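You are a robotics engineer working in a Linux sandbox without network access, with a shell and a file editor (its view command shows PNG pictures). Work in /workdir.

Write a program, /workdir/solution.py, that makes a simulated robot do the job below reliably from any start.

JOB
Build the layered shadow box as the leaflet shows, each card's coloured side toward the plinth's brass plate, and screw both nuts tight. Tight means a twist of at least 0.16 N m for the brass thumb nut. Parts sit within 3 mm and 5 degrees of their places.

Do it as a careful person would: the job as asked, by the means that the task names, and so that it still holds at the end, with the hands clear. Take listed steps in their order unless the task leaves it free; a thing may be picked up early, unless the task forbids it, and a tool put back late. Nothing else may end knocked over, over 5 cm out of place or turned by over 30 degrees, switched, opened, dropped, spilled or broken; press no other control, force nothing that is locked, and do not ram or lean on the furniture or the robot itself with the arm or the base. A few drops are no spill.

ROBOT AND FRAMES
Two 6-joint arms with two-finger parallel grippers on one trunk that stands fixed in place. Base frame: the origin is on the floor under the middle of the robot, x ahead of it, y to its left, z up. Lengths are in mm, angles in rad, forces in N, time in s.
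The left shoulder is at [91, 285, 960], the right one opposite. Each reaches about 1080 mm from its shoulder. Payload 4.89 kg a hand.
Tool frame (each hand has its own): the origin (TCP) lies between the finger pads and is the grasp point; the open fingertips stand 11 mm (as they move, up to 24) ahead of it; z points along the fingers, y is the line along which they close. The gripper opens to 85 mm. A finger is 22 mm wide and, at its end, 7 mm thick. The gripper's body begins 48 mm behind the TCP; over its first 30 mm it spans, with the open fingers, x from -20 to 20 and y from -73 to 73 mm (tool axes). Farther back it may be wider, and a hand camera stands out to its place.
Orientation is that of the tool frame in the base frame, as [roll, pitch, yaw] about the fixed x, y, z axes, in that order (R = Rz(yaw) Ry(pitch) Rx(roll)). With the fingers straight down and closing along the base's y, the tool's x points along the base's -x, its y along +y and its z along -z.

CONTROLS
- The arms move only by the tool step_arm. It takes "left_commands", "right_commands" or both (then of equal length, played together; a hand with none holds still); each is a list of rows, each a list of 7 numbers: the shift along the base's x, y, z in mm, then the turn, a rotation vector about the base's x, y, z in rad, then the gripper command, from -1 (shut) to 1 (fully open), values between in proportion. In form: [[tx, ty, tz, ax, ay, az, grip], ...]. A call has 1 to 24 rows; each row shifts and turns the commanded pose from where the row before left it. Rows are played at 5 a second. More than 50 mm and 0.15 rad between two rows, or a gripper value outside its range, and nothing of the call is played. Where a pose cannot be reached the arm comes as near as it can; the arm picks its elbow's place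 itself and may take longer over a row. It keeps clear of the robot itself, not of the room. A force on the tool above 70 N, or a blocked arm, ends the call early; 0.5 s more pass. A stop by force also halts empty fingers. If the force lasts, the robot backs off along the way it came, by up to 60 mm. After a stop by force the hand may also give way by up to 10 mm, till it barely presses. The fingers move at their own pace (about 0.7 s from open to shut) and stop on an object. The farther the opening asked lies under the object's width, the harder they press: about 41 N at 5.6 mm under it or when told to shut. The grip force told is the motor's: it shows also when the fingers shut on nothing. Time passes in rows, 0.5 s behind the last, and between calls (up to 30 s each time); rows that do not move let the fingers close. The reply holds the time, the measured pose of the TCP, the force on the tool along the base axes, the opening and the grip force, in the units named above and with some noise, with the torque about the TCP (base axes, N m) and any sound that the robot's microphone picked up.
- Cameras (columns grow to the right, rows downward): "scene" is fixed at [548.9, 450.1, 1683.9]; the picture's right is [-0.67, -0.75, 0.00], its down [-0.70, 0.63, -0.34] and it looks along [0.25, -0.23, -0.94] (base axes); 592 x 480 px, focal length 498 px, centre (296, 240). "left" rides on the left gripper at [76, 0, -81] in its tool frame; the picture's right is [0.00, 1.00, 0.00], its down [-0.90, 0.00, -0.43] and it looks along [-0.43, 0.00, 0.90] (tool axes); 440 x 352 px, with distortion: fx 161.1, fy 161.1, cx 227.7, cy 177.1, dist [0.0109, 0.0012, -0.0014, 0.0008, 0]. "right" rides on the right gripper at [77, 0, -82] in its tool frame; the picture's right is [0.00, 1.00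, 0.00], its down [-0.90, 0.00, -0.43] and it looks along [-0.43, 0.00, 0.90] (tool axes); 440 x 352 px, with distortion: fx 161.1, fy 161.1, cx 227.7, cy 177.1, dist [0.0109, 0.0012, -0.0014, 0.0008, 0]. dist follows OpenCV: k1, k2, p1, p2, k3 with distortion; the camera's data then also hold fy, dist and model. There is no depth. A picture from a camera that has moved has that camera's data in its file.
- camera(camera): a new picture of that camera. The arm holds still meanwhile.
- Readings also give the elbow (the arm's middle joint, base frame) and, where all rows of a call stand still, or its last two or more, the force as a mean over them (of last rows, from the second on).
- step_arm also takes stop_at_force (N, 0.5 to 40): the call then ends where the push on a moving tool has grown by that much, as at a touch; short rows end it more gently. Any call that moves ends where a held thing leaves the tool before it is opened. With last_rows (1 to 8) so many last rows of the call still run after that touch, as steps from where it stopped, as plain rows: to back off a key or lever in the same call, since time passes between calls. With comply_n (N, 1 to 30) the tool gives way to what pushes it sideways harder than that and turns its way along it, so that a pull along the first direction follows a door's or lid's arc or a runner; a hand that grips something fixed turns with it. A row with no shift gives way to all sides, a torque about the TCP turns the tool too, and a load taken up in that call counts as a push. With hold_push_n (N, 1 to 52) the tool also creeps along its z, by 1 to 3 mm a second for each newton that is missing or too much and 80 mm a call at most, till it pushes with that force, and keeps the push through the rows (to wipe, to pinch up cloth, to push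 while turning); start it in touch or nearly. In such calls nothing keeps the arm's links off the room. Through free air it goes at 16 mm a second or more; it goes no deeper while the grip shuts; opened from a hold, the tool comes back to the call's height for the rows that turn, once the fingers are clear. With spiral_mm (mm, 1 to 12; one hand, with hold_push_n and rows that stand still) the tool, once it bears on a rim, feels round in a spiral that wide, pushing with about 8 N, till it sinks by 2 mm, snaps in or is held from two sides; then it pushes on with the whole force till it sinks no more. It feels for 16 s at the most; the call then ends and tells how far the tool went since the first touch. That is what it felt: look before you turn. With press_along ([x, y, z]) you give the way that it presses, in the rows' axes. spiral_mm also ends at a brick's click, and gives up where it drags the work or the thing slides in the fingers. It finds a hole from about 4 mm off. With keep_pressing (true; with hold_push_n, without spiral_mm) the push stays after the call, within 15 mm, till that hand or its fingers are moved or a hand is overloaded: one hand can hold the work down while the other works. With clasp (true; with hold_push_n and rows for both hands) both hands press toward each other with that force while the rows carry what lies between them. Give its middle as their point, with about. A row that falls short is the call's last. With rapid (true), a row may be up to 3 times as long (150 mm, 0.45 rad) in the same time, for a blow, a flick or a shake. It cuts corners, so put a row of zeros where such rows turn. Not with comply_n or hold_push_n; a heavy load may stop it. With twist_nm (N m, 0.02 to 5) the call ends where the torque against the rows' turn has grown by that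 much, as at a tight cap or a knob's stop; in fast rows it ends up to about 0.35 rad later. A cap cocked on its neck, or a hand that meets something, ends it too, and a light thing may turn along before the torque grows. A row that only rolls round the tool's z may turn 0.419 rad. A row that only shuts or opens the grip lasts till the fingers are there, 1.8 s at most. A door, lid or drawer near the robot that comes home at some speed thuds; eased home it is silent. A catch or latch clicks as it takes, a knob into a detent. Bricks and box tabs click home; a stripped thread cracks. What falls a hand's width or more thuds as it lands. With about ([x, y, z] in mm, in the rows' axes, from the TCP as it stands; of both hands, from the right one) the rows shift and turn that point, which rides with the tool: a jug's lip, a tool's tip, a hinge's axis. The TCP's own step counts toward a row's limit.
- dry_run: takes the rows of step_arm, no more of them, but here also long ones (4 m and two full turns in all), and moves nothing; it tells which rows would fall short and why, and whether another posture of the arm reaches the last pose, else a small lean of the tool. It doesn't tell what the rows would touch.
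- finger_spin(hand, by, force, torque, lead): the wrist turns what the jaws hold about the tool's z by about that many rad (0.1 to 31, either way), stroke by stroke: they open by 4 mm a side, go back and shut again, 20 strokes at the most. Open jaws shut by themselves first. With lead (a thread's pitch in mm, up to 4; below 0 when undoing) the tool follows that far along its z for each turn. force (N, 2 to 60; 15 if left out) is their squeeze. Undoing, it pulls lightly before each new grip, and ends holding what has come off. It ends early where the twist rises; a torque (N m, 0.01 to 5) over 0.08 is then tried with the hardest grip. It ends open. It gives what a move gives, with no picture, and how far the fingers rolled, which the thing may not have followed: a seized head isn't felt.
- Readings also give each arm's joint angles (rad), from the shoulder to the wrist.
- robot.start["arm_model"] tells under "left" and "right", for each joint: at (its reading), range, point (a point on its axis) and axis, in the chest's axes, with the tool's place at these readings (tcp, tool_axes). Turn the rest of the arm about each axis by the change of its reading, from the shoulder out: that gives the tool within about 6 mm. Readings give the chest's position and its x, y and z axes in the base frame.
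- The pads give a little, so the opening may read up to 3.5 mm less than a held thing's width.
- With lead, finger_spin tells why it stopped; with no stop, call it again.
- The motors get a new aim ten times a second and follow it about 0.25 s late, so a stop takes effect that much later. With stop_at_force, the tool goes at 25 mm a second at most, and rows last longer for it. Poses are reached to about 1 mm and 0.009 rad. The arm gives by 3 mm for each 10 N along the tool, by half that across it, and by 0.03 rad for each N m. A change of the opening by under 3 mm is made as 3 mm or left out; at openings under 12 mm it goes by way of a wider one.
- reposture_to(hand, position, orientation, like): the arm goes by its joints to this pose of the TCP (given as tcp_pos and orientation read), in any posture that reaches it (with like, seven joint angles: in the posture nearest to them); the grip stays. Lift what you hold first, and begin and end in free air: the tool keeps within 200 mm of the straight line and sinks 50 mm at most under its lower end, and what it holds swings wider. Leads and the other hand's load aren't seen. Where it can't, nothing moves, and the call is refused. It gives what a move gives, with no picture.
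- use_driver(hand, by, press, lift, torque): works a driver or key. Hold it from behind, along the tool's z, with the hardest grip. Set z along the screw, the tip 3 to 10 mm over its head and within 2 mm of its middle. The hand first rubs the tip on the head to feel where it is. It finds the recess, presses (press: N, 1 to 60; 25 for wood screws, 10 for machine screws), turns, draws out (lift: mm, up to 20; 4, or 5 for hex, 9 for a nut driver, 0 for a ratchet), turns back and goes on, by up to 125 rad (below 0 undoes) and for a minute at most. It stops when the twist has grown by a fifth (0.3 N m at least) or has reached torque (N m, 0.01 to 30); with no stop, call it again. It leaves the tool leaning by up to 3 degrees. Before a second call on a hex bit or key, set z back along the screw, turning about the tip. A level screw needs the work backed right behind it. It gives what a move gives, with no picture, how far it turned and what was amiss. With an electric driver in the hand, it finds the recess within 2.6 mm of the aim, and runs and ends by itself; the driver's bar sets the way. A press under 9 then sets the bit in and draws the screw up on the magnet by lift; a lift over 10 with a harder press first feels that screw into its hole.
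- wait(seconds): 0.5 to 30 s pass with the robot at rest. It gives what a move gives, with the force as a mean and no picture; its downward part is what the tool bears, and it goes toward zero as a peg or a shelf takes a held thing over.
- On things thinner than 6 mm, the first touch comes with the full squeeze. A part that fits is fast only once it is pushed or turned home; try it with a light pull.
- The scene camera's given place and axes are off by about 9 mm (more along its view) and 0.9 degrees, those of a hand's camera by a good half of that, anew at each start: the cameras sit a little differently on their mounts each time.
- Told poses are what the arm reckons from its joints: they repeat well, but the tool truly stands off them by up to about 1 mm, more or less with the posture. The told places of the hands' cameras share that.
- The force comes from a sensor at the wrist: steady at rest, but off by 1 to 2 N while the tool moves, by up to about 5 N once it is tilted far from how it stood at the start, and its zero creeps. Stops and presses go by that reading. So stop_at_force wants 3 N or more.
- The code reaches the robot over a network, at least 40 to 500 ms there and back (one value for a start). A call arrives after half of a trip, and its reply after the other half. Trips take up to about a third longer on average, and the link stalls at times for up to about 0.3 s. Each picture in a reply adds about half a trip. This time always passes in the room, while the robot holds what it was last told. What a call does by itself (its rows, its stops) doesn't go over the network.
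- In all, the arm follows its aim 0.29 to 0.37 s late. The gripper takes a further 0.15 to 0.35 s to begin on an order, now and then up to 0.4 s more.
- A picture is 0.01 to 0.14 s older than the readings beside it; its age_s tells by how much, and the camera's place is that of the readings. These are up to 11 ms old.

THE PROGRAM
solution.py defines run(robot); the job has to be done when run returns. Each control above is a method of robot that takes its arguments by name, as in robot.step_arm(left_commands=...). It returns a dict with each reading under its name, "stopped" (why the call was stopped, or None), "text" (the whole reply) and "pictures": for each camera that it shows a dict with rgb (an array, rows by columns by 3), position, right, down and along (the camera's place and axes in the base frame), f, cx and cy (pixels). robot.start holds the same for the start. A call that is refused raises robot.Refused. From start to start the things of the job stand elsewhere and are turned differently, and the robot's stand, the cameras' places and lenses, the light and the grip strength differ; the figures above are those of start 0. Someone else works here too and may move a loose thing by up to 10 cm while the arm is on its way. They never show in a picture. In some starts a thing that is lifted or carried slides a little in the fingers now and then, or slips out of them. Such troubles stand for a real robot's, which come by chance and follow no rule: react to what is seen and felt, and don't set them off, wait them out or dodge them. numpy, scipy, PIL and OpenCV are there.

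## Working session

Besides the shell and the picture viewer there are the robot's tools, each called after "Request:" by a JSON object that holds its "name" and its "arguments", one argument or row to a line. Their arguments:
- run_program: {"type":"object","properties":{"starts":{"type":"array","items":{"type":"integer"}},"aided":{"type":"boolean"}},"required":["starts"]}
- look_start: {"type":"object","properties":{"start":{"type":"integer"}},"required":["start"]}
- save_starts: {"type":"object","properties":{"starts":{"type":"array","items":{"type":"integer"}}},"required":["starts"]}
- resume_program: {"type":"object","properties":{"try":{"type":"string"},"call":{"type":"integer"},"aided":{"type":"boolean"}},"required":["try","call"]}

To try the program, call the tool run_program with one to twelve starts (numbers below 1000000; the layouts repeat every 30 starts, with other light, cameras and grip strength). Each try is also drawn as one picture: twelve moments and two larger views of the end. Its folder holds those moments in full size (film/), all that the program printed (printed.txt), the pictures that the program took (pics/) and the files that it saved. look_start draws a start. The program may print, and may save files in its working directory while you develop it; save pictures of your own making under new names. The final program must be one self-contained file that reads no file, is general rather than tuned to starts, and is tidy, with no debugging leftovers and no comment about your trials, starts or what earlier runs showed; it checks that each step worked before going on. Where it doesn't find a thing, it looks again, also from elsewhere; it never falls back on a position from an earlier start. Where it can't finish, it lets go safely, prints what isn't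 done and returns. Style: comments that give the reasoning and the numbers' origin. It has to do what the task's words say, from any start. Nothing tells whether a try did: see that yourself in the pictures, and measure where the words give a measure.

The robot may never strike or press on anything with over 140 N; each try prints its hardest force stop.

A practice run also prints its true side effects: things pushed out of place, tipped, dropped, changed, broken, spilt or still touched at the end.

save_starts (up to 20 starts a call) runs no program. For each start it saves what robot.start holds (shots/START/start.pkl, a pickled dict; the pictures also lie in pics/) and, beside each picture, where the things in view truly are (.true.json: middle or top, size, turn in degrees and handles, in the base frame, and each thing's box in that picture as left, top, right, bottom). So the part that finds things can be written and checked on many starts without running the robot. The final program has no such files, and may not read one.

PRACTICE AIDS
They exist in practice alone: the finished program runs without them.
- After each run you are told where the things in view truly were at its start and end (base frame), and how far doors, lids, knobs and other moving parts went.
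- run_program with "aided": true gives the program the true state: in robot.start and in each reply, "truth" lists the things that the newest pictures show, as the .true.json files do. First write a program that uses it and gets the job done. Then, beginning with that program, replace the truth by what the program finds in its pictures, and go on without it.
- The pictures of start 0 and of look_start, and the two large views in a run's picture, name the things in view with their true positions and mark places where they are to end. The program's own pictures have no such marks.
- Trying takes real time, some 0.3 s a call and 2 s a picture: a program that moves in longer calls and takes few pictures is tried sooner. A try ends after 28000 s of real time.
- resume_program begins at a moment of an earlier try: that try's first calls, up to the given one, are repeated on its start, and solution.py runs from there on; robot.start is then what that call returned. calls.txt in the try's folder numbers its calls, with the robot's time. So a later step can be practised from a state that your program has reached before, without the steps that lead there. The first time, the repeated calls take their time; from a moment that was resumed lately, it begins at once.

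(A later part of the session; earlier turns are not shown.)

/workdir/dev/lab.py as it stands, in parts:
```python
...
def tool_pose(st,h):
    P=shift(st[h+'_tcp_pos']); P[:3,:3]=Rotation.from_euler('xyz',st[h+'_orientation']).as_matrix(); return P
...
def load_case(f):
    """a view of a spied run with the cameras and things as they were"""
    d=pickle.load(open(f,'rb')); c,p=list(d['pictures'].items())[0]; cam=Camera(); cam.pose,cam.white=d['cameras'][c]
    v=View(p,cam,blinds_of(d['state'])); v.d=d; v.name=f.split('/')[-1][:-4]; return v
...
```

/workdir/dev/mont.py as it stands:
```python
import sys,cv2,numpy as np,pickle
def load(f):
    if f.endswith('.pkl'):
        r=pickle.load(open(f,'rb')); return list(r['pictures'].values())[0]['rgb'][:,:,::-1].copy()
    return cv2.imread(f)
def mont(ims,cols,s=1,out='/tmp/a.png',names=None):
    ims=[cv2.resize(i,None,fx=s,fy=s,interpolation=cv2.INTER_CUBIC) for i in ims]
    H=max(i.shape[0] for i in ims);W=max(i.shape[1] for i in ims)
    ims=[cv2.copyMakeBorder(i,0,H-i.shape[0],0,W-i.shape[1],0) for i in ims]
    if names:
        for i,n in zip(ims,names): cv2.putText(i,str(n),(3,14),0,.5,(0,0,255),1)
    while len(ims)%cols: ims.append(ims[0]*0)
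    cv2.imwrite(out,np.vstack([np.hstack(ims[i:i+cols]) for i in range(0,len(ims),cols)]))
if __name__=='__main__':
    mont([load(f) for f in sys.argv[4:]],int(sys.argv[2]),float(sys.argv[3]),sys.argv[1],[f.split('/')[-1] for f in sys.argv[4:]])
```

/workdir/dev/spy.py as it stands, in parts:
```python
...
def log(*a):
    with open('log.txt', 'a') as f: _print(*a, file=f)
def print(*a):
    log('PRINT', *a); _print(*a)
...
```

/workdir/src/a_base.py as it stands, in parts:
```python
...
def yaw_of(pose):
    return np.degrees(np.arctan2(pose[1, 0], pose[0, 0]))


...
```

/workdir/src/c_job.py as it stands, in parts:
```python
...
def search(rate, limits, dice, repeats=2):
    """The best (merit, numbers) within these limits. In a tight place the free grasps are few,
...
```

```bash
cd /workdir; cat src/b_vision.py
```

```text
# ------------------------------------------------------------------------------- how things look

# Colours as they show when lit from above, as shares of the cream board's colour.
PAINTS = {
    "board": (1.0, 1.0, 1.0), "table": (0.72, 0.57, 0.45), "holder": (0.84, 0.70, 0.57),
    "wall": (1.04, 0.96, 0.85), "walnut": (0.50, 0.40, 0.35), "brass": (0.79, 0.63, 0.29),
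    "steel": (0.78, 0.81, 0.90), "paper": (1.05, 1.07, 1.13), "card's back": (0.87, 0.89, 0.94),
    "yellow card": (1.18, 1.09, 0.80), "pink card": (1.02, 0.68, 0.88),
    "purple card": (0.57, 0.45, 0.84), "blue card": (0.36, 0.57, 1.0),
    "green card": (0.29, 0.55, 0.43), "black card": (0.32, 0.34, 0.38),
    "clear pane": (0.86, 0.94, 1.02), "sun": (1.2, 0.68, 0.33),
}
SIDE_LIGHT = np.array([0.64, 0.62, 0.585])      # what an upright face gets: less, and warmer


def lit(paint, up):
    """How the paint shows on a face whose normal has this upward part."""
    return paint * (SIDE_LIGHT + up * (1 - SIDE_LIGHT))


def likeness(colours, expected):
    """From 0 to 1, how well colours pass for the expected ones; hue counts more than brightness."""
    light = np.maximum((colours * expected).sum(-1) / (expected * expected).sum(-1), 0.01)
    hue = norm(colours - light[..., None] * expected, axis=-1) / (0.015 + 0.03 * colours.mean(-1))
    return 1 / (1 + hue ** 4 / 4 + (2 * np.log(light)) ** 4)


class Outline:
    """Points along a thing's edges, each with the two faces that meet there.

    point and tangent are (n, 3). normal and span are (n, 2, 3): for each face, the way out of
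    it and the way across it. paint is (n, 2, 3): the thing's colour, and that of its +y side.
    """

    def __init__(self, *arrays):
        self.arrays = arrays
        self.point, self.tangent, self.normal, self.span, self.paint = arrays

    def __getitem__(self, index):
        return Outline(*(array[index] for array in self.arrays))

    def __add__(self, other):
        return Outline(*map(np.concatenate, zip(self.arrays, other.arrays)))

    def top(self):
        return self[self.point[:, 2] == self.point[:, 2].max()]


def prism(corners, bottom, top, paint, rim, step=5.0, hole=False):
    """Outline of an upright prism on corners given anticlockwise; its ends are rim wide."""
    corners = np.c_[corners, np.zeros(len(corners))][::-1 if hole else 1]
    sides = np.roll(corners, -1, 0) - corners
    outward = np.cross(unit(sides), Z)
    rows = []

    def line(start, way, normals, spans):
        count = max(1, round(norm(way) / step))
        rows.extend((start + (k + 0.5) / count * way, unit(way), normals, spans, [PAINTS[paint]] * 2)
                    for k in range(count))

    for k, (corner, side, out) in enumerate(zip(corners, sides, outward)):
        for level, up in ((top, Z), (bottom, -Z)):
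            line(corner + level * Z, side, (up, out), (-rim * out, (bottom - top) * up))
        if np.cross(sides[k - 1], side)[2] > 0:
            line(corner + bottom * Z, (top - bottom) * Z, (outward[k - 1], out), (-sides[k - 1], side))
    return Outline(*map(np.array, zip(*rows)))


def oblong(x0, x1, y0, y1):
    return [(x0, y0), (x1, y0), (x1, y1), (x0, y1)]


def circle(radius, x=0.0, count=8):
    angles = np.arange(count) * 2 * np.pi / count
    return np.c_[x + radius * np.cos(angles), radius * np.sin(angles)]


def wall_outline():
    """Of the grooves, only their flared mouths in the top are seen from all sides."""
    teeth = [(x, y + aside) for y in GROOVE_PITCH * np.arange(-3, 4)
             for x, aside in ((10, -4.4), (4, -4.4), (4, 4.4), (10, 4.4))]
    back = [(10, 52), (4, 52), (4, 56), (-10, 56), (-10, -56), (4, -56), (4, -52), (10, -52)]
    comb = prism(back + teeth, 0, WALL_HEIGHT, "wall", 14)
    block = prism(back, 0, WALL_HEIGHT, "wall", 14, 7)
    bore = prism(circle(3.5, -3), 0, WALL_HEIGHT, "wall", 7, hole=True)
    return block[block.point[:, 2] < WALL_HEIGHT] + comb.top() + bore.top()


# The lower edge of each card's window, from left to right as seen from its coloured side.
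SKYLINES = {
    "pink card": [(-52, 57), (-25, 73), (-9, 57), (1, 62), (21, 50), (38, 59), (52, 53)],
    "purple card": [(-52, 51), (-28, 51), (22, 37), (52, 47)],
    "blue card": [(-52, 29), (11, 29), (17, 63), (27, 29), (52, 29)],
    "green card": [(-52, 29), (-43, 29), (-34, 70), (-22, 24), (52, 19)],
    "black card": [(-52, 15), (52, 15)],
}


def card_outline(name):
    """The rim and the front are coloured; the bars around a window are 10 mm wide."""
    card = prism(oblong(-62, 62, 0, CARD_HEIGHT), -1.5, 1.5, name, 10)
    if name in SKYLINES:
        card += prism(SKYLINES[name] + [(52, 88.5), (-52, 88.5)], -1.5, 1.5, name, 10, 8, hole=True)
    if name == "yellow card":       # only its painted sun tells top from bottom
        sun = prism(circle(11, 30, 12) + (0, 71), 0, 1.5, "sun", 11).top()
        sun.normal[:, 1], sun.span[:, 1] = sun.normal[:, 0], sun.span[:, 0]
        card += sun
    if name != "clear pane":
        card.paint[:, 1] = PAINTS["card's back"]
    upright = turn(X, 90)[:3, :3].round()
    return Outline(*(array @ upright.T for array in card.arrays[:4]), card.paint)


OUTLINES = {
    "board": prism(oblong(-180, 180, -255, 255), -99, 0, "board", 50, 12).top(),
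    "table": prism(oblong(-200, 400, -280, 340), -99, 0, "table", 20, 15).top(),
    "leaflet": prism(oblong(0, 297, -210, 210), -99, 0, "paper", 8, 15).top(),
    "holder": prism(oblong(-44, 44, -10, 10), 0, 14, "holder", 8, 8).top(),
    "pin": prism(circle(2.5, 0, 4), 0, 20, "holder", 2, 10),
    "plinth": (prism(oblong(-88, 88, -62, 62), 0, PLINTH_TOP, "walnut", 50)
               + prism(circle(2.5, -ROD_X, 4), PLINTH_TOP, ROD_TOP, "steel", 2, 20)
               + prism(circle(2.5, ROD_X, 4), PLINTH_TOP, ROD_TOP, "steel", 2, 20)),
    "wall": wall_outline(),
    "roof": (prism(oblong(-88, 88, -62, 62), 0, ROOF_THICKNESS, "walnut", 14)
             + prism(oblong(-50, 50, 9, 48), 0, ROOF_THICKNESS, "walnut", 14, hole=True)
             + prism(oblong(-50, 50, -48, -9), 0, ROOF_THICKNESS, "walnut", 14, hole=True)),
    "nut": prism(circle(12), NUT_COLLAR, NUT_HEIGHT, "brass", 9),
    **{name: card_outline(name) for name in LAYERS},
}


# ------------------------------------------------------------------------------- pictures


class Camera:
    """What all pictures of one camera share: how it truly sits, and its colour cast."""

    def __init__(self):
        self.pose = np.eye(4)       # in the frame of the camera as it is told
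        self.white = np.array([0.68, 0.65, 0.58])       # the board's colour in its pictures


# Points on edges in a picture: the index of the pose, the place in the camera's frame, how many
# pixels a step along each camera axis moves the point inward across its edge, how many pixels
# wide the face inside is, and that face's colour.
Edges = collections.namedtuple("Edges", "pose seen pull width colour")


class View:
    """One picture, freed of lens distortion, with the boxes of what the arms put in its way."""

    def __init__(self, picture, camera, blinds):
        self.camera, self.blinds = camera, blinds
        self.known = self.depth = None      # the last boxes asked about, and depths found for them
        self.told = frame(picture["position"], picture["along"], picture["right"])
        self.focal, self.middle = picture["f"], np.array([picture["cx"], picture["cy"]])
        self.size = np.array(picture["rgb"].shape[1::-1])
        lens, ideal = (np.array([[self.focal, 0, picture["cx"]], [0, fy, picture["cy"]], [0, 0, 1]])
                       for fy in (picture["fy"], self.focal))
        maps = cv2.initUndistortRectifyMap(lens, np.array(picture["dist"], float), None, ideal,
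                                           tuple(self.size), cv2.CV_32FC1)
        # Blur spreads light, so edges stay in place only once the picture's gamma is undone.
        light = (picture["rgb"].astype(np.float32) / 255) ** 2.2
        self.light = cv2.remap(light, *maps, cv2.INTER_CUBIC).clip(0, 1)
        self.smooth = cv2.GaussianBlur(self.light ** (1 / 2.2), (0, 0), 0.6)

    @property
    def pose(self):
        return self.told @ self.camera.pose

    def project(self, seen):
        """Pixels of points given in the camera's frame."""
        return self.middle + self.focal * seen[..., :2] / np.maximum(seen[..., 2:], 1.0)

    def rays(self, pixels):
        """The ways, in the base frame and 1 mm deep, in which these pixels look."""
        return np.c_[(pixels - self.middle) / self.focal, np.ones(len(pixels))] @ self.pose[:3, :3].T

    def colours(self, pixels):
        pixels = np.clip(np.rint(pixels).astype(int), 0, self.size - 1)
        return self.smooth[pixels[..., 1], pixels[..., 0]] / self.camera.white

    def shows(self, seen, blinds):
        """Which of these points are in the picture and behind none of the boxes."""
        pixels = self.project(seen)
        inside = (seen[:, 2] > 25) & ((pixels > 15) & (pixels < self.size - 15)).all(1)
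        if blinds is not self.known:
            self.known, self.depth = blinds, np.zeros(self.size.prod())
        cells = (np.rint(pixels[inside] / 1.5) @ (1, self.size[0])).astype(int)
        new = np.unique(cells[self.depth[cells] == 0])
        rays = self.rays(1.5 * np.c_[new % self.size[0], new // self.size[0]])
        boxes = Boxes.join([self.blinds, blinds])
        boxes.half += 1.0
        self.depth[new] = boxes.hit(self.pose[:3, 3], rays)
        inside[inside] = self.depth[cells] > seen[inside, 2] - 7
        return inside

    def edges(self, outline, poses, blinds):
        """The outline's points that make clear edges in this picture, for an array of poses."""
        rel = inv(self.pose) @ poses
        sight = outline.point - inv(rel)[:, None, :3, 3]
        facing = np.einsum("nki,hni->hnk", outline.normal, sight) < 0
        pose, point = np.nonzero(facing.any(2))
        sight, facing, spin = sight[pose, point], facing[pose, point], rel[pose, :3, :3]
        plane = np.cross(sight, outline.tangent[point])
        seen, pull = (np.einsum("pij,pj->pi", spin, v) for v in (sight, plane))
        scale = self.focal / np.maximum(seen[:, 2:] * norm(pull[:, :2], axis=1, keepdims=True), 1e-6)
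        wide = np.einsum("pki,pi->pk", outline.span[point], plane * scale)
        # An edge must not point at the camera, and a crease is blurred into the next edge
        # unless both its faces are some pixels wide.
        good = norm(plane, axis=1) > 0.25 * norm(sight, axis=1)
        good &= ~facing.all(1) | (abs(wide).min(1) > 3.5)
        good[good] = self.shows(seen[good], blinds)
        pose, point, seen, pull, wide, facing = (a[good] for a in (pose, point, seen, pull * scale, wide, facing))
        # The colour is judged on the wider face; past a narrow one lies the hidden one's opposite.
        face = np.arange(len(pose)), np.argmax(np.minimum(abs(wide), 4) + 0.1 * facing, axis=1)
        normal = outline.normal[point][face] * np.where(facing[face], 1, -1)[:, None]
        up = (normal * poses[pose, 2, :3]).sum(1, keepdims=True).clip(0, 1)
        # Colour is blurred more than brightness, so a face under 4 pixels wide looks greyer.
        wide, paint = wide[face][:, None], outline.paint[point, (normal[:, 1] > 0.5).astype(int)]
        paint += (paint.mean(1, keepdims=True) - paint) * np.clip(0.5 - abs(wide) / 8, 0, 0.35)
        return Edges(pose, seen, pull * np.sign(wide), abs(wide[:, 0]), lit(paint, up))

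    def beside(self, edges, reach):
        """The colours up to reach pixels inside, and that far outside, each edge."""
        pixels, inward = self.project(edges.seen), unit(edges.pull[:, :2])
        return (self.colours(pixels + np.minimum(edges.width / 2, reach)[:, None] * inward),
                self.colours(pixels - reach * inward))

    def offsets(self, edges, reach):
        """How many pixels inward of each point the picture's edge lies, and from 0 to 1 how
        clear that edge is. Of the edges within reach, one with the right colour inside wins."""
        steps = np.arange(-reach - 1, reach + 1.1, 0.5)
        inward = unit(edges.pull[:, None, :2])
        line = self.project(edges.seen)[:, None] + steps[:, None] * inward
        profile = sum(cv2.remap(self.light, (line + k * inward[..., ::-1] * (1, -1)).astype(np.float32),
                                None, cv2.INTER_CUBIC) for k in (-1, 0, 1)) / 3
        slope = norm(profile[:, 2:] - profile[:, :-2], axis=2)
        before, here, after = slope[:, :-2], slope[:, 1:-1], slope[:, 2:]
        places = steps[2:-2] + 0.25 * (before - after) / np.minimum(before + after - 2 * here, -1e-9)
        contrast = np.where((here >= before) & (here >= after), here, 0.0)
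        contrast /= np.sqrt(profile[:, 2:-2].mean(2).clip(0.01))    # grain makes about 0.03
        inside = self.colours(line[:, 2:-2] + np.minimum(edges.width / 2, 2)[:, None, None] * inward)
        match = 0.2 + 0.8 * likeness(inside, edges.colour[:, None])
        best = np.argmax(np.sqrt(contrast) * match * np.exp(-0.5 * (steps[2:-2] / reach) ** 2), axis=1)
        best = np.arange(len(best)), best
        return places[best].clip(-reach - 1, reach + 1), match[best] * (contrast[best] / 0.15 - 0.2).clip(0, 1)

    def strokes(self, paint, place):
        """The ends, in pixels, of straight edges that have this paint on their right. Those
        that are long and near the place are preferred."""
        detector = cv2.createLineSegmentDetector(quant=1.0)
        red, green, blue = np.moveaxis(self.smooth / self.camera.white, 2, 0)
        found = [detector.detect(np.uint8(np.clip(200 * image, 0, 255)))[0]
                 for image in (green, blue, 0.6 + 2 * (red - green), 0.6 + 2 * (blue - green))]
        ends = np.vstack([np.zeros((0, 1, 4))] + [some for some in found if some is not None]).reshape(-1, 2, 2)
        ends = np.vstack([ends, ends[:, ::-1]])
        way = ends[:, 1] - ends[:, 0]
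        beside = self.colours(ends[:, :1] + np.array([[0.25], [0.5], [0.75]]) * way[:, None]
                              + 2.5 * unit(way)[:, None, ::-1] * (-1, 1))
        match = np.max([likeness(beside, lit(paint, up)) for up in (0.2, 0.9)], axis=0).mean(1)
        aside = norm(np.cross(unit(self.rays(ends.mean(1))), place - self.pose[:3, 3]), axis=1)
        merit = match ** 2 * norm(way, axis=1).clip(0, 40)
        best = np.argsort(-merit / (1 + (aside / 120) ** 2))
        return ends[best[merit[best] > 4][:120]]

    def oblongs(self, ends, width, height):
        """Poses of the middle of an oblong of this size, with its -y side toward the camera,
        for each three of these strokes that may bound it.

        The first and the third edge are parallel, so they run along the line that their planes
        of sight share. The second is square to that, and its known length gives the distance.
        """
        start, end = (unit(self.rays(ends[:, k])) for k in (0, 1))
        plane = unit(np.cross(start, end))
        corner = np.cross(plane[:, None], plane)
        square, corner = norm(corner, axis=2), unit(corner)
        gaps = norm(corner - end[:, None], axis=2), norm(corner - start, axis=2)
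        length = norm(end - start, axis=1)
        follows = ((square > 0.3) & (np.maximum(*gaps) < 0.25)
                   & (gaps[0] + 0.6 * length[:, None] < norm(corner - start[:, None], axis=2))
                   & (gaps[1] + 0.6 * length < norm(corner - end, axis=2)))
        a, b, c = np.nonzero(follows[:, :, None] & follows)
        p, q = corner[a, b], corner[b, c]
        inward = unit(np.cross(plane[a], plane[c]))
        inward *= np.sign((inward * plane[b]).sum(1, keepdims=True))
        along = unit(np.cross(inward, plane[b]))
        along *= np.sign((np.cross(p, along) * plane[b]).sum(1, keepdims=True))
        far = (np.cross(along, q) * plane[b]).sum(1, keepdims=True) / norm(np.cross(p, q), axis=1, keepdims=True)
        away = np.cross(along, inward)
        away *= np.sign((away * p).sum(1, keepdims=True))
        poses = []
        for base, side, x in ((width, height, along), (height, width, inward)):
            poses.append(shift(self.pose[:3, 3] - base * far * p + (base * along + side * inward) / 2))
            poses[-1][:, :3, :3] = np.stack([x, away, np.cross(x, away)], 2)
        return np.concatenate(poses)


# ------------------------------------------------------------------------------- matching


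def evidence(views, outline, poses, blinds, reach=2.0):
    """For each pose, the sum of what speaks for it, and the number of points in sight.

    A point counts 1 if the colour inside it is right and differs from that outside it.
    """
    total, count = np.zeros((2, len(poses)))
    for view in views:
        edges = view.edges(outline, poses, blinds)
        inside, outside = view.beside(edges, reach)
        match = likeness(inside, edges.colour)
        edge = np.clip(norm(inside - outside, axis=1) / 0.15, 0, 1)
        total += np.bincount(edges.pose, 0.15 * match + 0.1 * edge + 0.75 * match * edge, len(poses))
        count += np.bincount(edges.pose, minlength=len(poses))
    return total, count


def merit_of(views, outline, poses, blinds, reach=2.0):
    """Evidence beyond what chance gives, so that more points in sight are no gain as such."""
    total, count = evidence(views, outline, poses, blinds, reach)
    return total - 0.25 * count


def nudge(twist):
    """Poses for shifts along, and turns about, a frame's own axes."""
    return shift(twist[..., :3]) @ turn(twist[..., 3:])


def climb(rate, poses, slack, middle, dice, effort=300):
    """Improve each pose by random steps about this middle, first as large as the slack and
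    then ever smaller, while rate(poses, reach) looks ever more closely. Best first."""
    for size in (1.0, 0.8, 0.6, 0.45, 0.3, 0.2, 0.15, 0.1):
        twists = size * dice.normal(size=(len(poses), max(24, effort // len(poses)), 6)) * slack
        twists *= dice.random(twists.shape) < 0.6
        twists[:, 0] = 0
        steps = nudge(twists.reshape(-1, 6)).reshape(len(poses), -1, 4, 4)
        tries = poses[:, None] @ shift(middle) @ steps @ shift(-middle)
        merit = rate(tries.reshape(-1, 4, 4), 2 + 0.3 * size * max(slack[:3])).reshape(len(poses), -1)
        poses = tries[np.arange(len(poses)), merit.argmax(1)]
    return poses[np.argsort(-merit.max(1))]


def lever(points, pull):
    """How far small shifts and turns of a frame move points in it across their edges."""
    return np.hstack([pull, np.radians(np.cross(points, pull))])


def fit(views, things, loose, scenery, reaches=(3, 2, 1.5, 1.5)):
    """Move cameras and things until the things' edges lie on the pictures' edges.

    loose maps each tuple of cameras or things that may move as one to its slack: how far it is
    likely to be off along and about the first one's axes. scenery is all that may be in the
    way. Each round of weighted least squares looks for edges within its reach, in pixels.
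    """
    slack = np.concatenate([np.array(amounts, float) for amounts in loose.values()])
    begun = {member: member.pose for group in loose for member in group}
    state = np.zeros(len(slack))
    for reach in reaches:
        parts = []
        for view, thing in itertools.product(views, things):
            blinds = Boxes.join([other.boxes for other in scenery if other is not thing])
            edges = view.edges(OUTLINES[thing.name], thing.pose[None], blinds)
            seen, pull = edges.seen, edges.pull
            rows = np.zeros((len(seen), len(loose), 6))
            for k, group in enumerate(loose):
                if view.camera in group:
                    rows[:, k] = -lever(seen, pull)
                elif thing in group:
                    back = inv(group[0].pose) @ view.pose
                    rows[:, k] = lever(carry(back, seen), pull @ back[:3, :3].T)
            if len(seen):
                parts.append((rows.reshape(len(seen), -1) * slack, *view.offsets(edges, reach)))
        if not parts:
            return
        matrix, offsets, clearness = map(np.concatenate, zip(*parts))
        step = np.zeros(len(state))
        for _ in range(6):
            miss = (offsets - matrix @ step) / (0.25 * reach)
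            weight = clearness / (1 + miss ** 2)
            normal = matrix.T @ (weight[:, None] * matrix) + np.eye(len(state))
            step = np.linalg.solve(normal, matrix.T @ (weight * offsets) - state)
        state += step
        for member, pose in begun.items():
            member.pose = pose
        for group, twist in zip(loose, (state * slack).reshape(-1, 6)):
            move = begun[group[0]] @ nudge(twist) @ inv(begun[group[0]])
            for member in group:
                member.pose = move @ member.pose


# ------------------------------------------------------------------------------- brass


def brass_shares(view):
    """For each pixel, from 0 to 1, how much of it shows brass.

    Green exceeds blue by 0.37 of their sum in brass and by 0.13 in the table. At a patch's
    blurred rim, the green that the background does not explain is compared with that inside.
    """
    def near(values, where, reach):
        total, count = (cv2.GaussianBlur(np.float32(a), (0, 0), reach) for a in (values * where, where))
        return (total + 1e-6) / (count + 1e-6)

    _, green, blue = np.moveaxis(view.smooth / view.camera.white, 2, 0)
    core = np.uint8(green - blue > 0.24 * (green + blue) + 0.015)
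    core = cv2.morphologyEx(core, cv2.MORPH_OPEN, np.ones((3, 3)))      # dark seams look yellow too
    rim = cv2.dilate(core, np.ones((5, 5))) > 0
    green, blue = green ** 2.2, blue ** 2.2
    excess = green - blue * np.clip(near(green, ~rim, 3) / near(blue, ~rim, 3), 0.8, 2)
    return rim * np.clip(excess / near(excess, core, 1.5), 0, 1)


class Brass:
    """The pixels around a place, to be compared with how a nut would fill them.

    Shiny brass shows no steady edges, but it is yellower than the board and the table, and
    the nut's hole is dark. Pixels that have something yellow behind them do not count.
    """

    def __init__(self, views, place, blinds, yellow):
        grid = np.array(list(itertools.product(np.arange(-25, 25.1, 1.25), repeat=2)))
        grid = grid[norm(grid, axis=1) <= 25]
        parts = []
        for view in views:
            eye, seen = view.pose[:3, 3], carry(inv(view.pose), place)
            scale = view.focal / max(seen[2], 25.0)
            pixels = view.project(seen) + scale * grid
            rays = unit(view.rays(pixels))
            depth = Boxes.join([view.blinds, blinds]).hit(eye, rays)
            good = ((pixels > 8) & (pixels < view.size - 8)).all(1) & (seen[2] > 25)
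            good &= (depth > norm(seen) - 20) & (yellow.hit(eye, rays) > depth + 5)
            brass, green = (cv2.remap(np.float32(image), np.float32(pixels[None]), None, cv2.INTER_LINEAR)[0]
                            for image in (brass_shares(view), view.smooth[..., 1]))
            brass = np.clip(5 * (brass - 0.5), -1, 1)
            usual = np.median(green[good & (brass > 0)]) if (good & (brass > 0)).any() else 0.01
            dark = np.clip((0.75 - green / usual) / 0.3, 0, 1)
            weight = np.full(len(grid), min(1.25 * scale, 1.0) ** 2)
            parts.append(np.c_[np.tile(eye - place, (len(grid), 1)), rays, depth, brass, dark, weight][good])
        self.place, table = place, np.vstack(parts).astype(np.float32)
        self.eyes, self.rays = table[:, :3], table[:, 3:6]
        self.depth, self.brass, self.dark, self.weight = table[:, 6:].T

    def fill(self, poses):
        """For each pose, which pixels show the nut, and which of them its hole."""
        axis, foot = (a.astype(np.float32) for a in (poses[:, :3, 2], poses[:, :3, 3] - self.place))
        level = axis @ self.eyes.T - (axis * foot).sum(1, keepdims=True)
        rise = axis @ self.rays.T + 1e-6
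        # The squared distance of a ray's point from the nut's axis is a t^2 + 2 b t + c.
        a = np.maximum(1 - rise ** 2, 1e-6)
        b = (self.eyes * self.rays).sum(1) - foot @ self.rays.T - level * rise
        c = (self.eyes ** 2).sum(1) - 2 * foot @ self.eyes.T + (foot ** 2).sum(1, keepdims=True) - level ** 2
        ends = [(height - level) / rise for height in (0, NUT_COLLAR, NUT_HEIGHT)]
        filled = False
        for radius, low, high in ((6, *ends[:2]), (12, *ends[1:])):
            root = np.sqrt(np.maximum(b * b - a * (c - radius ** 2), 0))
            enter = np.maximum((-b - root) / a, np.minimum(low, high))
            filled |= (enter < np.minimum((root - b) / a, np.maximum(low, high))) & (enter < self.depth + 1)
        near = np.minimum(ends[0], ends[2])
        return filled, filled & ((a * near + 2 * b) * near + c < 3 ** 2)

    def rate(self, poses, _=None):
        filled, hole = self.fill(poses)
        return filled @ (self.weight * self.brass) + hole @ (self.weight * (4 * self.dark - 1 - self.brass))

    def support(self, pose):
        """The share, of all pixels that are brass or should be, of those that are both."""
        filled, brass = self.fill(pose[None])[0][0], self.brass > 0
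        return self.weight[filled & brass].sum() / max(self.weight[filled | brass].sum(), 40)


class Ground:
    """The heights around a place, millimetre by millimetre, for resting a nut on them."""

    SKIN = np.vstack([np.c_[circle(radius, count=20), np.full(20, height)] for radius, height in (
        (6, 0), (9, NUT_COLLAR), (12, NUT_COLLAR), (12, NUT_HEAD), (12, NUT_HEIGHT), (7, NUT_HEIGHT))])

    def __init__(self, place, blinds):
        above = place + np.c_[np.indices((81, 81)).reshape(2, -1).T - 40, np.full(81 * 81, 200)]
        self.place = place
        height = 200 - blinds.hit(above, 0 * above - Z).clip(0, 500).reshape(81, 81)
        self.height = cv2.erode(height, np.ones((3, 3)))        # edges are known to a millimetre only

    def lift(self, poses):
        """How far the nut has to rise from each pose to just touch the ground."""
        points = self.SKIN @ poses[:, :3, :3].transpose(0, 2, 1) + (poses[:, None, :3, 3] - self.place)
        index = np.clip(np.rint(points[..., :2]).astype(int) + 40, 0, 80)
        return (self.height[index[..., 0], index[..., 1]] - points[..., 2]).max(1)

    def rest(self, poses):
        return shift(0, 0, self.lift(poses)) @ poses

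    def wobble(self, poses):
        """From 0 to 1, how readily the nut would sink by tipping about its centre of mass."""
        tips = shift(9.2 * Z) @ turn(np.array([X, Y, -X, -Y]), 5) @ shift(-9.2 * Z)
        sink = self.lift(poses) - np.min([self.lift(poses @ tip) for tip in tips], axis=0)
        return np.clip(sink / 0.3 - 0.3, 0, 1)
```

```bash
cd /workdir; cat dev/spy.py; cat dev/drop.py dev/want.py; for d in runs/01[3-8]_start*; do [ -f $d/log.txt ] && { echo "== $d"; grep -A6 "check_load.*roof" $d/log.txt | grep -v "confirm\|nut" | cut -c1-50,100-200 | grep "spiral\|stopped\|PRINT" | head -4; }; done 2>/dev/null | head -90
```

```text
# ---- development only: logging and picture saving
import pickle, time
_print = print
def log(*a):
    with open('log.txt', 'a') as f: _print(*a, file=f)
def print(*a):
    log('PRINT', *a); _print(*a)
np.set_printoptions(precision=1, suppress=True, linewidth=200)
_NAMES = {'yellow':'yellow card','pink':'pink card','purple':'purple card','blue':'blue card','green':'green card','black':'black card','pane':'clear pane'}
def _tname(t):
    for k in ('plinth','wall','roof','nut'):
        if k in t['name']: return k
    for k in _NAMES:
        if k in t['name']: return _NAMES[k]
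_truth = []
def _vs(th):
    h = {'plinth':141,'wall':101,'card':100,'roof':38,'nut':15}.get(th.kind, 0); mid = carry(th.pose, (0, 0, h / 2))
    s = f"{th.name} {mid} yaw {yaw_of(th.pose):.1f} tilt {tilt_of(th.pose):.1f}"
    c = [t for t in _truth if _tname(t) == th.name]
    if c:
        t = min(c, key=lambda t: norm(t['centre'] - mid)); s += f" | err {mid - t['centre']} yaw {t['yaw']} tilt {t['tilt']}"
    return s
_look = Sight.look
_count = [0]
def look(self, hand='left'):
    import inspect
    _S[0] = self
    w = self.world; rb = w.robot; tag = [f.function for f in inspect.stack()[1:7] if f.function not in ('look_from', 'look_at', 'wrapped', '<listcomp>', '<lambda>')][0]
    class R:
        def camera(s, camera):
            s.r = rb.camera(camera=camera); return s.r
    w.robot = R()
    try: v = _look(self, hand); r = w.robot.r
    finally: w.robot = rb
    d = dict(r); d['state'] = {k: x for k, x in w.readings.items() if k not in ('pictures', 'text', 'truth')}
    d['things'] = [(t.name, t.kind, t.pose.copy()) for t in w.things]; d['load'] = w.things.index(w.left.load) if w.left.load else None; d['hold'] = w.left.hold
    d['built'] = {w.things.index(t): s for t, s in w.built.items()}; d['cameras'] = {k: (c.pose, c.white) for k, c in self.cameras.items()}
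    pickle.dump(d, open(f'{_count[0]:03d}_{tag}_{hand}.pkl', 'wb')); v.number = _count[0]; _count[0] += 1
    _truth[:] = r.get('truth', [])
    return v
Sight.look = look
def _wrap(cls, name, before=False):
    f = getattr(cls, name, None)
    if f is None: return
    def wrapped(self, *a, **k):
        w = self.world; t0 = time.time(); out = 'raised'
        th = next((x for x in a if isinstance(x, Thing)), None) or next((x.part for x in a if isinstance(x, Grasps)), None) or w.left.load
        try:
            out = f(self, *a, **k); return out
        finally:
            o = round(out, 1) if isinstance(out, float) else (out[0][-22:], round(out[1], 1)) if isinstance(out, tuple) else out if isinstance(out, (bool, np.bool_, str)) else ''
            log(f"t={w.readings['t']:.0f} #{_count[0]-1} {name} {o} {_vs(th) if th else ''} sup {getattr(self,'last',0):.2f} {np.round(np.hstack(self.__dict__.pop('dbg')),2).tolist() if 'dbg' in self.__dict__ else ''} ({time.time()-t0:.0f}s)")
    setattr(cls, name, wrapped)
_support = Sight.support
_bs = Brass.support
def bs(self, pose):
    _S[0].last = _bs(self, pose); return _S[0].last
Brass.support = bs
_S = [None]
def support(self, things, views):
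    s = _support(self, things, views); self.last = max(s, getattr(self, 'last', 0)) if _in_refit[0] else s; return s
_in_refit = [False]
_refit = Sight.refit
def refit(self, *a, **k):
    self.last = 0; _in_refit[0] = True
    try: return _refit(self, *a, **k)
    finally: _in_refit[0] = False
Sight.refit = refit
Sight.support = support
for _n in ('match', 'calibrate', 'confirm', 'check_load', 'height_over_seat', 'find_again', 'calibrate_right', 'measure_hold'): _wrap(Sight, _n)
for _n in ('thread', 'stage_nut', 'press_home', 'spin'): _wrap(Job, _n)
_grip = Job.grip
def grip(self, arm, g):
    try: _grip(self, arm, g)
    finally:
        if not g.by_top and g.part.kind != 'nut' or self.world.astray(g.part):
            log(f"t={self.world.readings['t']:.0f} GRIP {arm.hand} {g.part.name} top={g.by_top} w={g.width} tip {norm(between(g.tool, inv(g.hold))[1]):.0f} at {carry(inv(g.hold), fingertip(0) * Z)} z {g.pose[:3, 2] * 10} left {between(arm.pose, g.pose)[0]} opening {arm.opening} F {np.array(arm.reading('ft_force'))}")
Job.grip = grip
_take = Arm.take
_seen = {}
def take(self, reply):
    if 'first touch' in reply.get('text', ''): log('   spiral', reply['text'][:0], np.array(reply[self.hand + '_tcp_pos']))
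    if reply.get('stopped') and 'torque asked' not in reply['stopped']: log(f"   t={reply['t']} stopped: {reply['stopped'][:90]} tcp {np.array(reply[self.hand + '_tcp_pos'])}")
    return _take(self, reply)
Arm.take = take

def _guard(f):
    def run(robot):
        try: f(robot)
        except Exception as e:
            import traceback; log(traceback.format_exc()); _print('CRASH', repr(e)[:100])
    return run
run = _guard(run)

# ---- development only: lets parts fall at a random moment of the carry, to practise the recovery
_dice = np.random.default_rng(int(time.time() * 1000) % 2 ** 31)
_armed = [None]
_play = Arm.play
def play(self, rows, **options):
    if _armed[0] is not None and self.load is _armed[0] and len(rows) > 6 and not options and self.hand == 'left':
        _armed[0] = None
        k = int(_dice.integers(1, len(rows) - 1)); self.asked = GRIP_WIDTH[self.load.kind] + 9
        rows = [list(r) for r in rows[:k + 2]]
        for r in rows[k - 1:]: r[6] = self.asked / 42.5 - 1
        load, self.load = self.load, None
        _play(self, rows + self.rows() * 2); load.pose = self.pose @ self.hold
        log('DROP', load.name, 'row', k, 'foot', load.place)
        raise Slipped(f'the {load.name} was dropped')
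    return _play(self, rows, **options)
Arm.play = play
_take_part = Job.take
def _take2(self, grasp):
    _take_part(self, grasp)
    if WANT(grasp.part): _armed[0] = grasp.part
Job.take = _take2

_dropped = collections.Counter()
_p = {'wall': 0.15, 'card': 0.4, 'roof': 0.3, 'nut': 0}
def WANT(part):
    _dropped[part] += 1
    return _dropped[part] == 1 and _dice.random() < _p[part.kind] * (1.8 if 'pane' in part.name else 1)
Job.fit_nut = lambda *a: None
== runs/013_start61
== runs/013_start63
== runs/013_start69
== runs/013_start78
== runs/014_start108
== runs/014_start111
== runs/014_start91
== runs/014_start93
== runs/014_start96
== runs/014_start97
== runs/014_start98
== runs/014_start99
== runs/015_start108
== runs/015_start111
== runs/015_start91
== runs/015_start93
   t=544.6 stopped: stopped in row 3 (left hand): sked; the c tcp [694.8 255.  819.6]
== runs/015_start97
== runs/015_start98
== runs/016_start121
== runs/016_start122
== runs/016_start124
== runs/016_start127
   t=683.5 stopped: stopped in row 7 (right hand):he measured tcp [614.6 238.9 804.2]
PRINT Trying again, because the right arm was stophe commanded pose is now the measured one.
== runs/016_start128
   t=519.8 stopped: stopped in row 13 (left hand): is now the tcp [670.3 308.1 806.1]
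== runs/016_start129
== runs/016_start133
== runs/016_start137
   t=503.7 stopped: stopped in row 11 (left hand):asked; the  tcp [852.3 328.4 916.3]
== runs/016_start139
== runs/016_start141
== runs/018_start181
   t=540.9 stopped: stopped in row 17 (left hand):asked; the  tcp [856.  256.4 928.4]
   spiral  [852.9 256.7 909.6]
   t=552.0 stopped: stopped in row 3 (left hand): s; the comm tcp [852.9 256.7 909.6]
== runs/018_start182
   t=463.8 stopped: stopped in row 18 (left hand):asked; the  tcp [856.6 254.6 928.6]
   spiral  [855.6 256.  919.7]
   t=467.3 stopped: stopped in row 3 (left hand): s; the comm tcp [855.6 256.  919.7]
   t=469.6 stopped: stopped in row 7 (left hand): sked; the c tcp [856.  255.9 915.3]
== runs/018_start184
   t=412.7 stopped: stopped in row 17 (left hand):asked; the  tcp [856.2 255.8 929.6]
   spiral  [855.3 256.  911.7]
   t=417.2 stopped: stopped in row 3 (left hand): s; the comm tcp [855.3 256.  911.7]
   t=428.7 stopped: stopped in row 23 (left hand):asked; the  tcp [855.8 255.1 932.5]
== runs/018_start187
   t=519.8 stopped: stopped in row 16 (left hand):asked; the  tcp [856.6 254.9 929.4]
   spiral  [855.8 255.  909.5]
   t=524.9 stopped: stopped in row 3 (left hand): s; the comm tcp [855.8 255.  909.5]
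== runs/018_start188
== runs/018_start189
   t=537.4 stopped: stopped in row 17 (left hand):asked; the  tcp [880.4 306.5 929.8]
   spiral  [879.4 306.3 913.7]
   t=542.2 stopped: stopped in row 3 (left hand): s; the comm tcp [879.4 306.3 913.7]
   t=554.8 stopped: stopped in row 23 (left hand):asked; the  tcp [879.9 307.3 932.2]
== runs/018_start193
   t=522.0 stopped: stopped in row 16 (left hand):asked; the  tcp [841.6 321.5 929.6]
   spiral  [839.1 320.8 913.4]
   t=528.6 stopped: stopped in row 3 (left hand): s; the comm tcp [839.1 320.8 913.4]
   t=542.3 stopped: stopped in row 23 (left hand):asked; the  tcp [838.  320.4 932. ]
== runs/018_start197
   t=523.0 stopped: stopped in row 17 (left hand):asked; the  tcp [855.5 260.5 929.5]
   spiral  [853.2 259.5 909.1]
   t=531.0 stopped: stopped in row 3 (left hand): s; the comm tcp [853.2 259.5 909.1]
== runs/018_start198
   t=484.9 stopped: stopped in row 16 (left hand):asked; the  tcp [869.3 255.1 929.7]
   spiral  [868.2 254.4 909.2]
   t=490.4 stopped: stopped in row 3 (left hand): s; the comm tcp [868.2 254.4 909.2]
== runs/018_start199
   t=484.7 stopped: stopped in row 16 (left hand):asked; the  tcp [857.2 355.5 929.3]
   spiral  [856.  355.2 912.9]
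   t=490.0 stopped: stopped in row 3 (left hand): s; the comm tcp [856.  355.2 912.9]
```

```bash
cd /workdir; grep -h -B1 -A3 "DROP" runs/022_start229/log.txt runs/022_start235/log.txt | cut -c1-200; cat dev/lab.py | head -80; cat /tmp/v.py
```

```text
t=85 #10 confirm True wall [659.3 172.8 799.5] yaw -0.1 tilt 0.0 | err [ 0.3 -0.2  0.5] yaw 0.0 tilt 0 sup 0.80  (1s)
DROP wall row 4 foot [700.4 318.7 924. ]
PRINT Looking for it, because the wall was dropped.
t=106 #10 match False wall [700.3 319.  799.5] yaw -39.8 tilt 0.3 | err [-18.7 146.    0.5] yaw 180.0 tilt 0 sup 0.80  (0s)
t=108 #11 match False wall [700.3 319.  799.5] yaw -39.8 tilt 0.3 | err [-18.7 146.    0.5] yaw 180.0 tilt 0 sup 0.80  (0s)
--
t=94 #12 confirm True wall [658.9  72.9 799.5] yaw -0.1 tilt 0.0 | err [-0.1 -0.1  0.5] yaw 0.0 tilt 0 sup 0.78  (1s)
DROP wall row 7 foot [740.7 194.2 875.7]
PRINT Looking for it, because the wall was dropped.
t=116 #12 match False wall [740.7 194.1 799.5] yaw -41.4 tilt 0.1 | err [ 21.7 121.1   0.5] yaw 180.0 tilt 0 sup 0.78  (0s)
t=118 #13 match False wall [740.7 194.1 799.5] yaw -41.4 tilt 0.1 | err [ 21.7 121.1   0.5] yaw 180.0 tilt 0 sup 0.78  (0s)
"""offline lab: loads the sources and saved pictures with truth"""
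import sys,glob,pickle,time,os,numpy as np,cv2
sys.path.insert(0,'/workdir/dev')
from mont import mont
np.set_printoptions(precision=2,suppress=True,linewidth=200)
for _f in ('a_base','b_vision','b_sight','c_job'): exec(compile(open(f'/workdir/src/{_f}.py').read(),_f,'exec'))
if not hasattr(Thing,'outline'): Thing.outline=property(lambda s:OUTLINES[s.name])
NAMES={'yellow':'yellow card','pink':'pink card','purple':'purple card','blue':'blue card','green':'green card','black':'black card','pane':'clear pane'}
HH={'plinth':141,'wall':101,'card':100,'roof':38,'nut':15}
def t_kind(t):
    n=t['name']
    for k in ('plinth','wall','roof','nut'):
        if k in n: return k,k
    for k in NAMES:
        if k in n: return 'card',NAMES[k]
    return None,None
def t_pose(t):
    k,_=t_kind(t); h=HH[k]; R=turn(Z,t['yaw']); c=np.array(t['centre'],float)
    if k=='nut' and t['tilt']>3: R=turn(X,-t['tilt']) if t['tilt']>80 and c[1]>515 else turn(Y,-t['tilt'])
    P=shift(c)@R@shift(0,0,-h/2)
    for z in (749,740,769,870,878):
        if t['tilt']<=3 and abs(P[2,3]-z)<1.1: P[2,3]=z
    return P
def tool_pose(st,h):
    P=shift(st[h+'_tcp_pos']); P[:3,:3]=Rotation.from_euler('xyz',st[h+'_orientation']).as_matrix(); return P
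def blinds_of(st):
    return Boxes.join([gripper_boxes(st[h+'_opening']).at(tool_pose(st,h)) for h in('left','right')])
def load_view(f,cams):
    d=pickle.load(open(f,'rb')); c,p=list(d['pictures'].items())[0]
    v=View(p,cams.setdefault(c,Camera()),blinds_of(d['state'])); v.d=d; v.name=f.split('/')[-1][:-4]; return v
RUNS=sorted(glob.glob("/workdir/runs/01[01]_start*"))
def true_things(views):
    T={}
    for v in views:
        for t in v.d['truth']:
            k,n=t_kind(t)
            if k and not any(x.name==n and norm(x.place-t_pose(t)[:3,3])<8 for x in T.values()): T[len(T)]=Thing(n,k,t_pose(t))
    T=list(T.values()); y=[t for t in T if 'yellow' in t.name][0]; B=shift(y.place[0],y.place[1]-182,749)
    T+=[Thing('board','board',B)]+[Thing('holder','holder',B@shift(x,yy,0)@turn(Z,-90)) for x,yy in((-70,182),(0,182),(70,182),(140,182),(5,-182),(72,-182),(140,-182))]
    return T+[Thing('table','table',B@shift(0,0,-9)),Thing('leaflet','leaflet',B@shift(188.5,0,-9)@turn(Y,-60))]
def draw(v,things,s=3,others=(),reach=2):
    im=cv2.resize((v.light**(1/2.2)*255).astype(np.uint8)[...,::-1],None,fx=s,fy=s,interpolation=cv2.INTER_CUBIC).copy()
    for t in things:
        e=v.edges(OUTLINES[t.name],t.pose[None],Boxes.join([o.boxes for o in (*things,*others) if o is not t])); seen=e.seen
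        if not len(seen): continue
        o,c=v.offsets(e,reach)
        for p,oo,cc in zip(v.project(seen),o,c):
            cv2.circle(im,tuple(np.round(((p+.5)*s-.5)*4).astype(int).tolist()),4,(0,255,0) if abs(oo)<.6 and cc>.1 else (0,0,255),-1,cv2.LINE_AA,2)
    return im
def twist_of(P): return np.r_[P[:3,3],Rotation.from_matrix(P[:3,:3]).as_rotvec(degrees=True)]
class Replay:
    """stands in for the robot: hands out the saved pictures in order"""
    def __init__(s,files): s.files=list(files); s.start=None
    def camera(s,camera):
        d=pickle.load(open(s.files.pop(0),'rb')); s.world.readings=d['state']; s.d=d; return d
def replay_sight(files):
    rb=Replay(files); w=World(rb); rb.world=w; S=Sight(w); w.left.travel=lambda *a:None; return S
def err(x,T,up=None):
    c=[t for t in T if t.name==x.name]
    if not c: return None
    up=up or (0,0,{'card':100,'nut':10}.get(x.kind,0)); t=min(c,key=lambda t:norm(t.place-x.place))
    sp=between(t.pose,x.pose)[1]
    if x.kind=='nut': sp=np.degrees(np.cross(t.pose[:3,2],x.pose[:3,2]))+(t.pose[:3,2]@x.pose[:3,2]<0)*180
    elif x.kind in('roof','holder') or 'pane' in x.name: sp=min((between(t.pose,x.pose@h)[1] for h in HALF_TURNS[::3]),key=norm)
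    return np.r_[carry(x.pose,up)-carry(t.pose,up),sp]
def load_case(f):
    """a view of a spied run with the cameras and things as they were"""
    d=pickle.load(open(f,'rb')); c,p=list(d['pictures'].items())[0]; cam=Camera(); cam.pose,cam.white=d['cameras'][c]
    v=View(p,cam,blinds_of(d['state'])); v.d=d; v.name=f.split('/')[-1][:-4]; return v
def sight_of(v):
    S=replay_sight([]); w=S.world; d=v.d; w.readings=d['state']; w.things=[Thing(*t) for t in d['things']]; w.built={w.things[i]:s for i,s in d['built'].items()}
    for k,(p,wh) in d['cameras'].items(): S.cameras[k].pose,S.cameras[k].white=p,wh
    return S
def truth_things(v): return [Thing(t_kind(t)[1],t_kind(t)[0],t_pose(t)) for t in v.d['truth'] if t_kind(t)[0]]
def crop(v,point,half=24,s=5):
    p=v.project(carry(inv(v.pose),point)); M=np.array([[s,0,s*(half-p[0])],[0,s,s*(half-p[1])]],float)
    return (cv2.warpAffine(v.light,M,(2*half*s,2*half*s),flags=cv2.INTER_CUBIC).clip(0,1)**(1/2.2)*255).astype(np.uint8)[...,::-1].copy()
exec(open('/workdir/dev/lab.py').read())
ims=[]; sc=float(sys.argv[1])
for a in sys.argv[2:]:
  run,ns=a.split(':')
  for n in ns.split(','):
    f=glob.glob(f'/workdir/runs/{run}/{int(n):03d}_*.pkl')[0]; v=load_case(f); S=sight_of(v); w=S.world
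    show=[w.things[v.d['load']]] if v.d['load'] is not None else [t for t in w.things if t.kind in('plinth','wall','roof','card')]
    ims.append(draw(v,show,sc,[t for t in w.things if t not in show]))
while len(ims)%2: ims.append(0*ims[0])
cv2.imwrite('/tmp/v.png',np.vstack([np.hstack(ims[i:i+2]) for i in range(0,len(ims),2)]))
```

```bash
cd /workdir; ls runs/022_start223 | grep -v pkl; grep -n "114[0-9]\.\|113[0-9]\." runs/022_start223/calls.txt | cut -c1-250; cat > /tmp/r1.py <<'E'
exec(open('/workdir/dev/lab.py').read())
import re
for d in sorted(glob.glob('/workdir/runs/018_*'))+['/workdir/runs/022_start223']:
    L=open(d+'/log.txt').read().split('\n')
    for i,l in enumerate(L):
        if 'check_load' in l and 'roof' in l:
            n=int(re.search(r'#(\d+)',l).group(1)); v=load_case(glob.glob(f'{d}/{n:03d}_*.pkl')[0]); 
            v2=load_case(glob.glob(f'{d}/{n+1:03d}_*.pkl')[0])
            T={t['name']:t for t in v.d['truth']}
            pl=[t for k,t in T.items() if 'plinth' in k]; rf=[t for k,t in T.items() if 'roof' in k]
            P=[p for n_,k,p in v.d['things'] if k=='plinth'][0]; 
            tp=tool_pose(v.d['state'],'left')
            print(d[-3:],'tcp',tp[:3,3],'z',tp[:3,2],'plinth est',P[:2,3],round(yaw_of(P),1),'true',pl and (pl[0]['centre'][:2],pl[0]['yaw']),'roof',rf[0]['centre'], '|', L[i+1][-22:], L[i+2][-22:])
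E
python /tmp/r1.py
```

```text
calls.txt
film
film.png
log.txt
pics
printed.txt
solution.py
501:501 1131.2 s step_arm
502:502 1133.2 s step_arm
503:503 1136.3 s step_arm
504:504 1141.8 s step_arm
505:505 1141.9 s camera
506:506 1141.9 s camera
507:507 1143.8 s step_arm
508:508 1147.8 s step_arm
181 tcp [854.3 257.6 945.5] z [-0.  0. -1.] plinth est [854.19 256.74] -90.3 true ([855.0, 255.0], -90.0) roof [854.0, 257.0, 926.0] | cp [856.  256.4 928.4] l  [852.9 256.7 909.6]
182 tcp [855.5 255.5 945.7] z [ 0. -0. -1.] plinth est [854.78 255.14] -90.0 true ([855.0, 255.0], -90.0) roof [856.0, 256.0, 926.0] | cp [856.6 254.6 928.6] l  [855.6 256.  919.7]
184 tcp [854. 256. 946.] z [-0.01 -0.   -1.  ] plinth est [854.59 254.94] -90.1 true ([855.0, 255.0], -90.0) roof [855.0, 256.0, 926.0] | cp [856.2 255.8 929.6] l  [855.3 256.  911.7]
187 tcp [854.  255.5 944.4] z [-0.01 -0.   -1.  ] plinth est [854.55 254.74] -90.4 true ([855.0, 255.0], -90.0) roof [854.0, 256.0, 924.0] | cp [856.6 254.9 929.4] l  [855.8 255.  909.5]
188 tcp [854.9 303.9 945. ] z [-0.01 -0.01 -1.  ] plinth est [854.81 304.58] -90.0 true ([855.0, 305.0], -90.0) roof [855.0, 303.0, 924.0] | tilt 1 sup 0.00  (20s)  tilt 0 sup 0.56  (2s)
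189 tcp [879.  305.6 943.8] z [ 0.  0. -1.] plinth est [878.56 306.56] -87.8 true ([878.0, 305.0], -88.0) roof [878.0, 305.0, 923.0] | cp [880.4 306.5 929.8] l  [879.4 306.3 913.7]
193 tcp [837.9 321.2 944.5] z [ 0. -0. -1.] plinth est [837.81 320.6 ] 86.0 true ([838.0, 320.0], 86.0) roof [838.0, 320.0, 924.0] |  tilt 0 sup 0.56  (3s) cp [841.6 321.5 929.6]
193 tcp [841.  320.5 944.9] z [ 0. -0. -1.] plinth est [840.15 320.88] 85.9 true ([838.0, 320.0], 86.0) roof [841.0, 320.0, 925.0] | cp [841.6 321.5 929.6] l  [839.1 320.8 913.4]
197 tcp [853.3 259.4 945. ] z [-0.  0. -1.] plinth est [852.68 259.23] -90.2 true ([853.0, 259.0], -90.0) roof [853.0, 260.0, 925.0] | cp [855.5 260.5 929.5] l  [853.2 259.5 909.1]
198 tcp [868.3 254.6 944.8] z [ 0.   -0.01 -1.  ] plinth est [868.5  253.79] -92.4 true ([867.0, 254.0], -92.0) roof [868.0, 254.0, 924.0] | cp [869.3 255.1 929.7] l  [868.2 254.4 909.2]
199 tcp [855.3 355.9 944.7] z [ 0.01 -0.   -1.  ] plinth est [855.15 355.16] -90.0 true ([855.0, 355.0], -90.0) roof [855.0, 356.0, 925.0] | cp [857.2 355.5 929.3] l  [856.  355.2 912.9]
223 tcp [838.8 319.5 944.9] z [ 0. -0. -1.] plinth est [838.36 319.86] 86.1 true ([838.0, 320.0], 86.0) roof [839.0, 320.0, 925.0] | cp [841.6 320.9 929.5] l  [843.5 323.6 922.3]
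```

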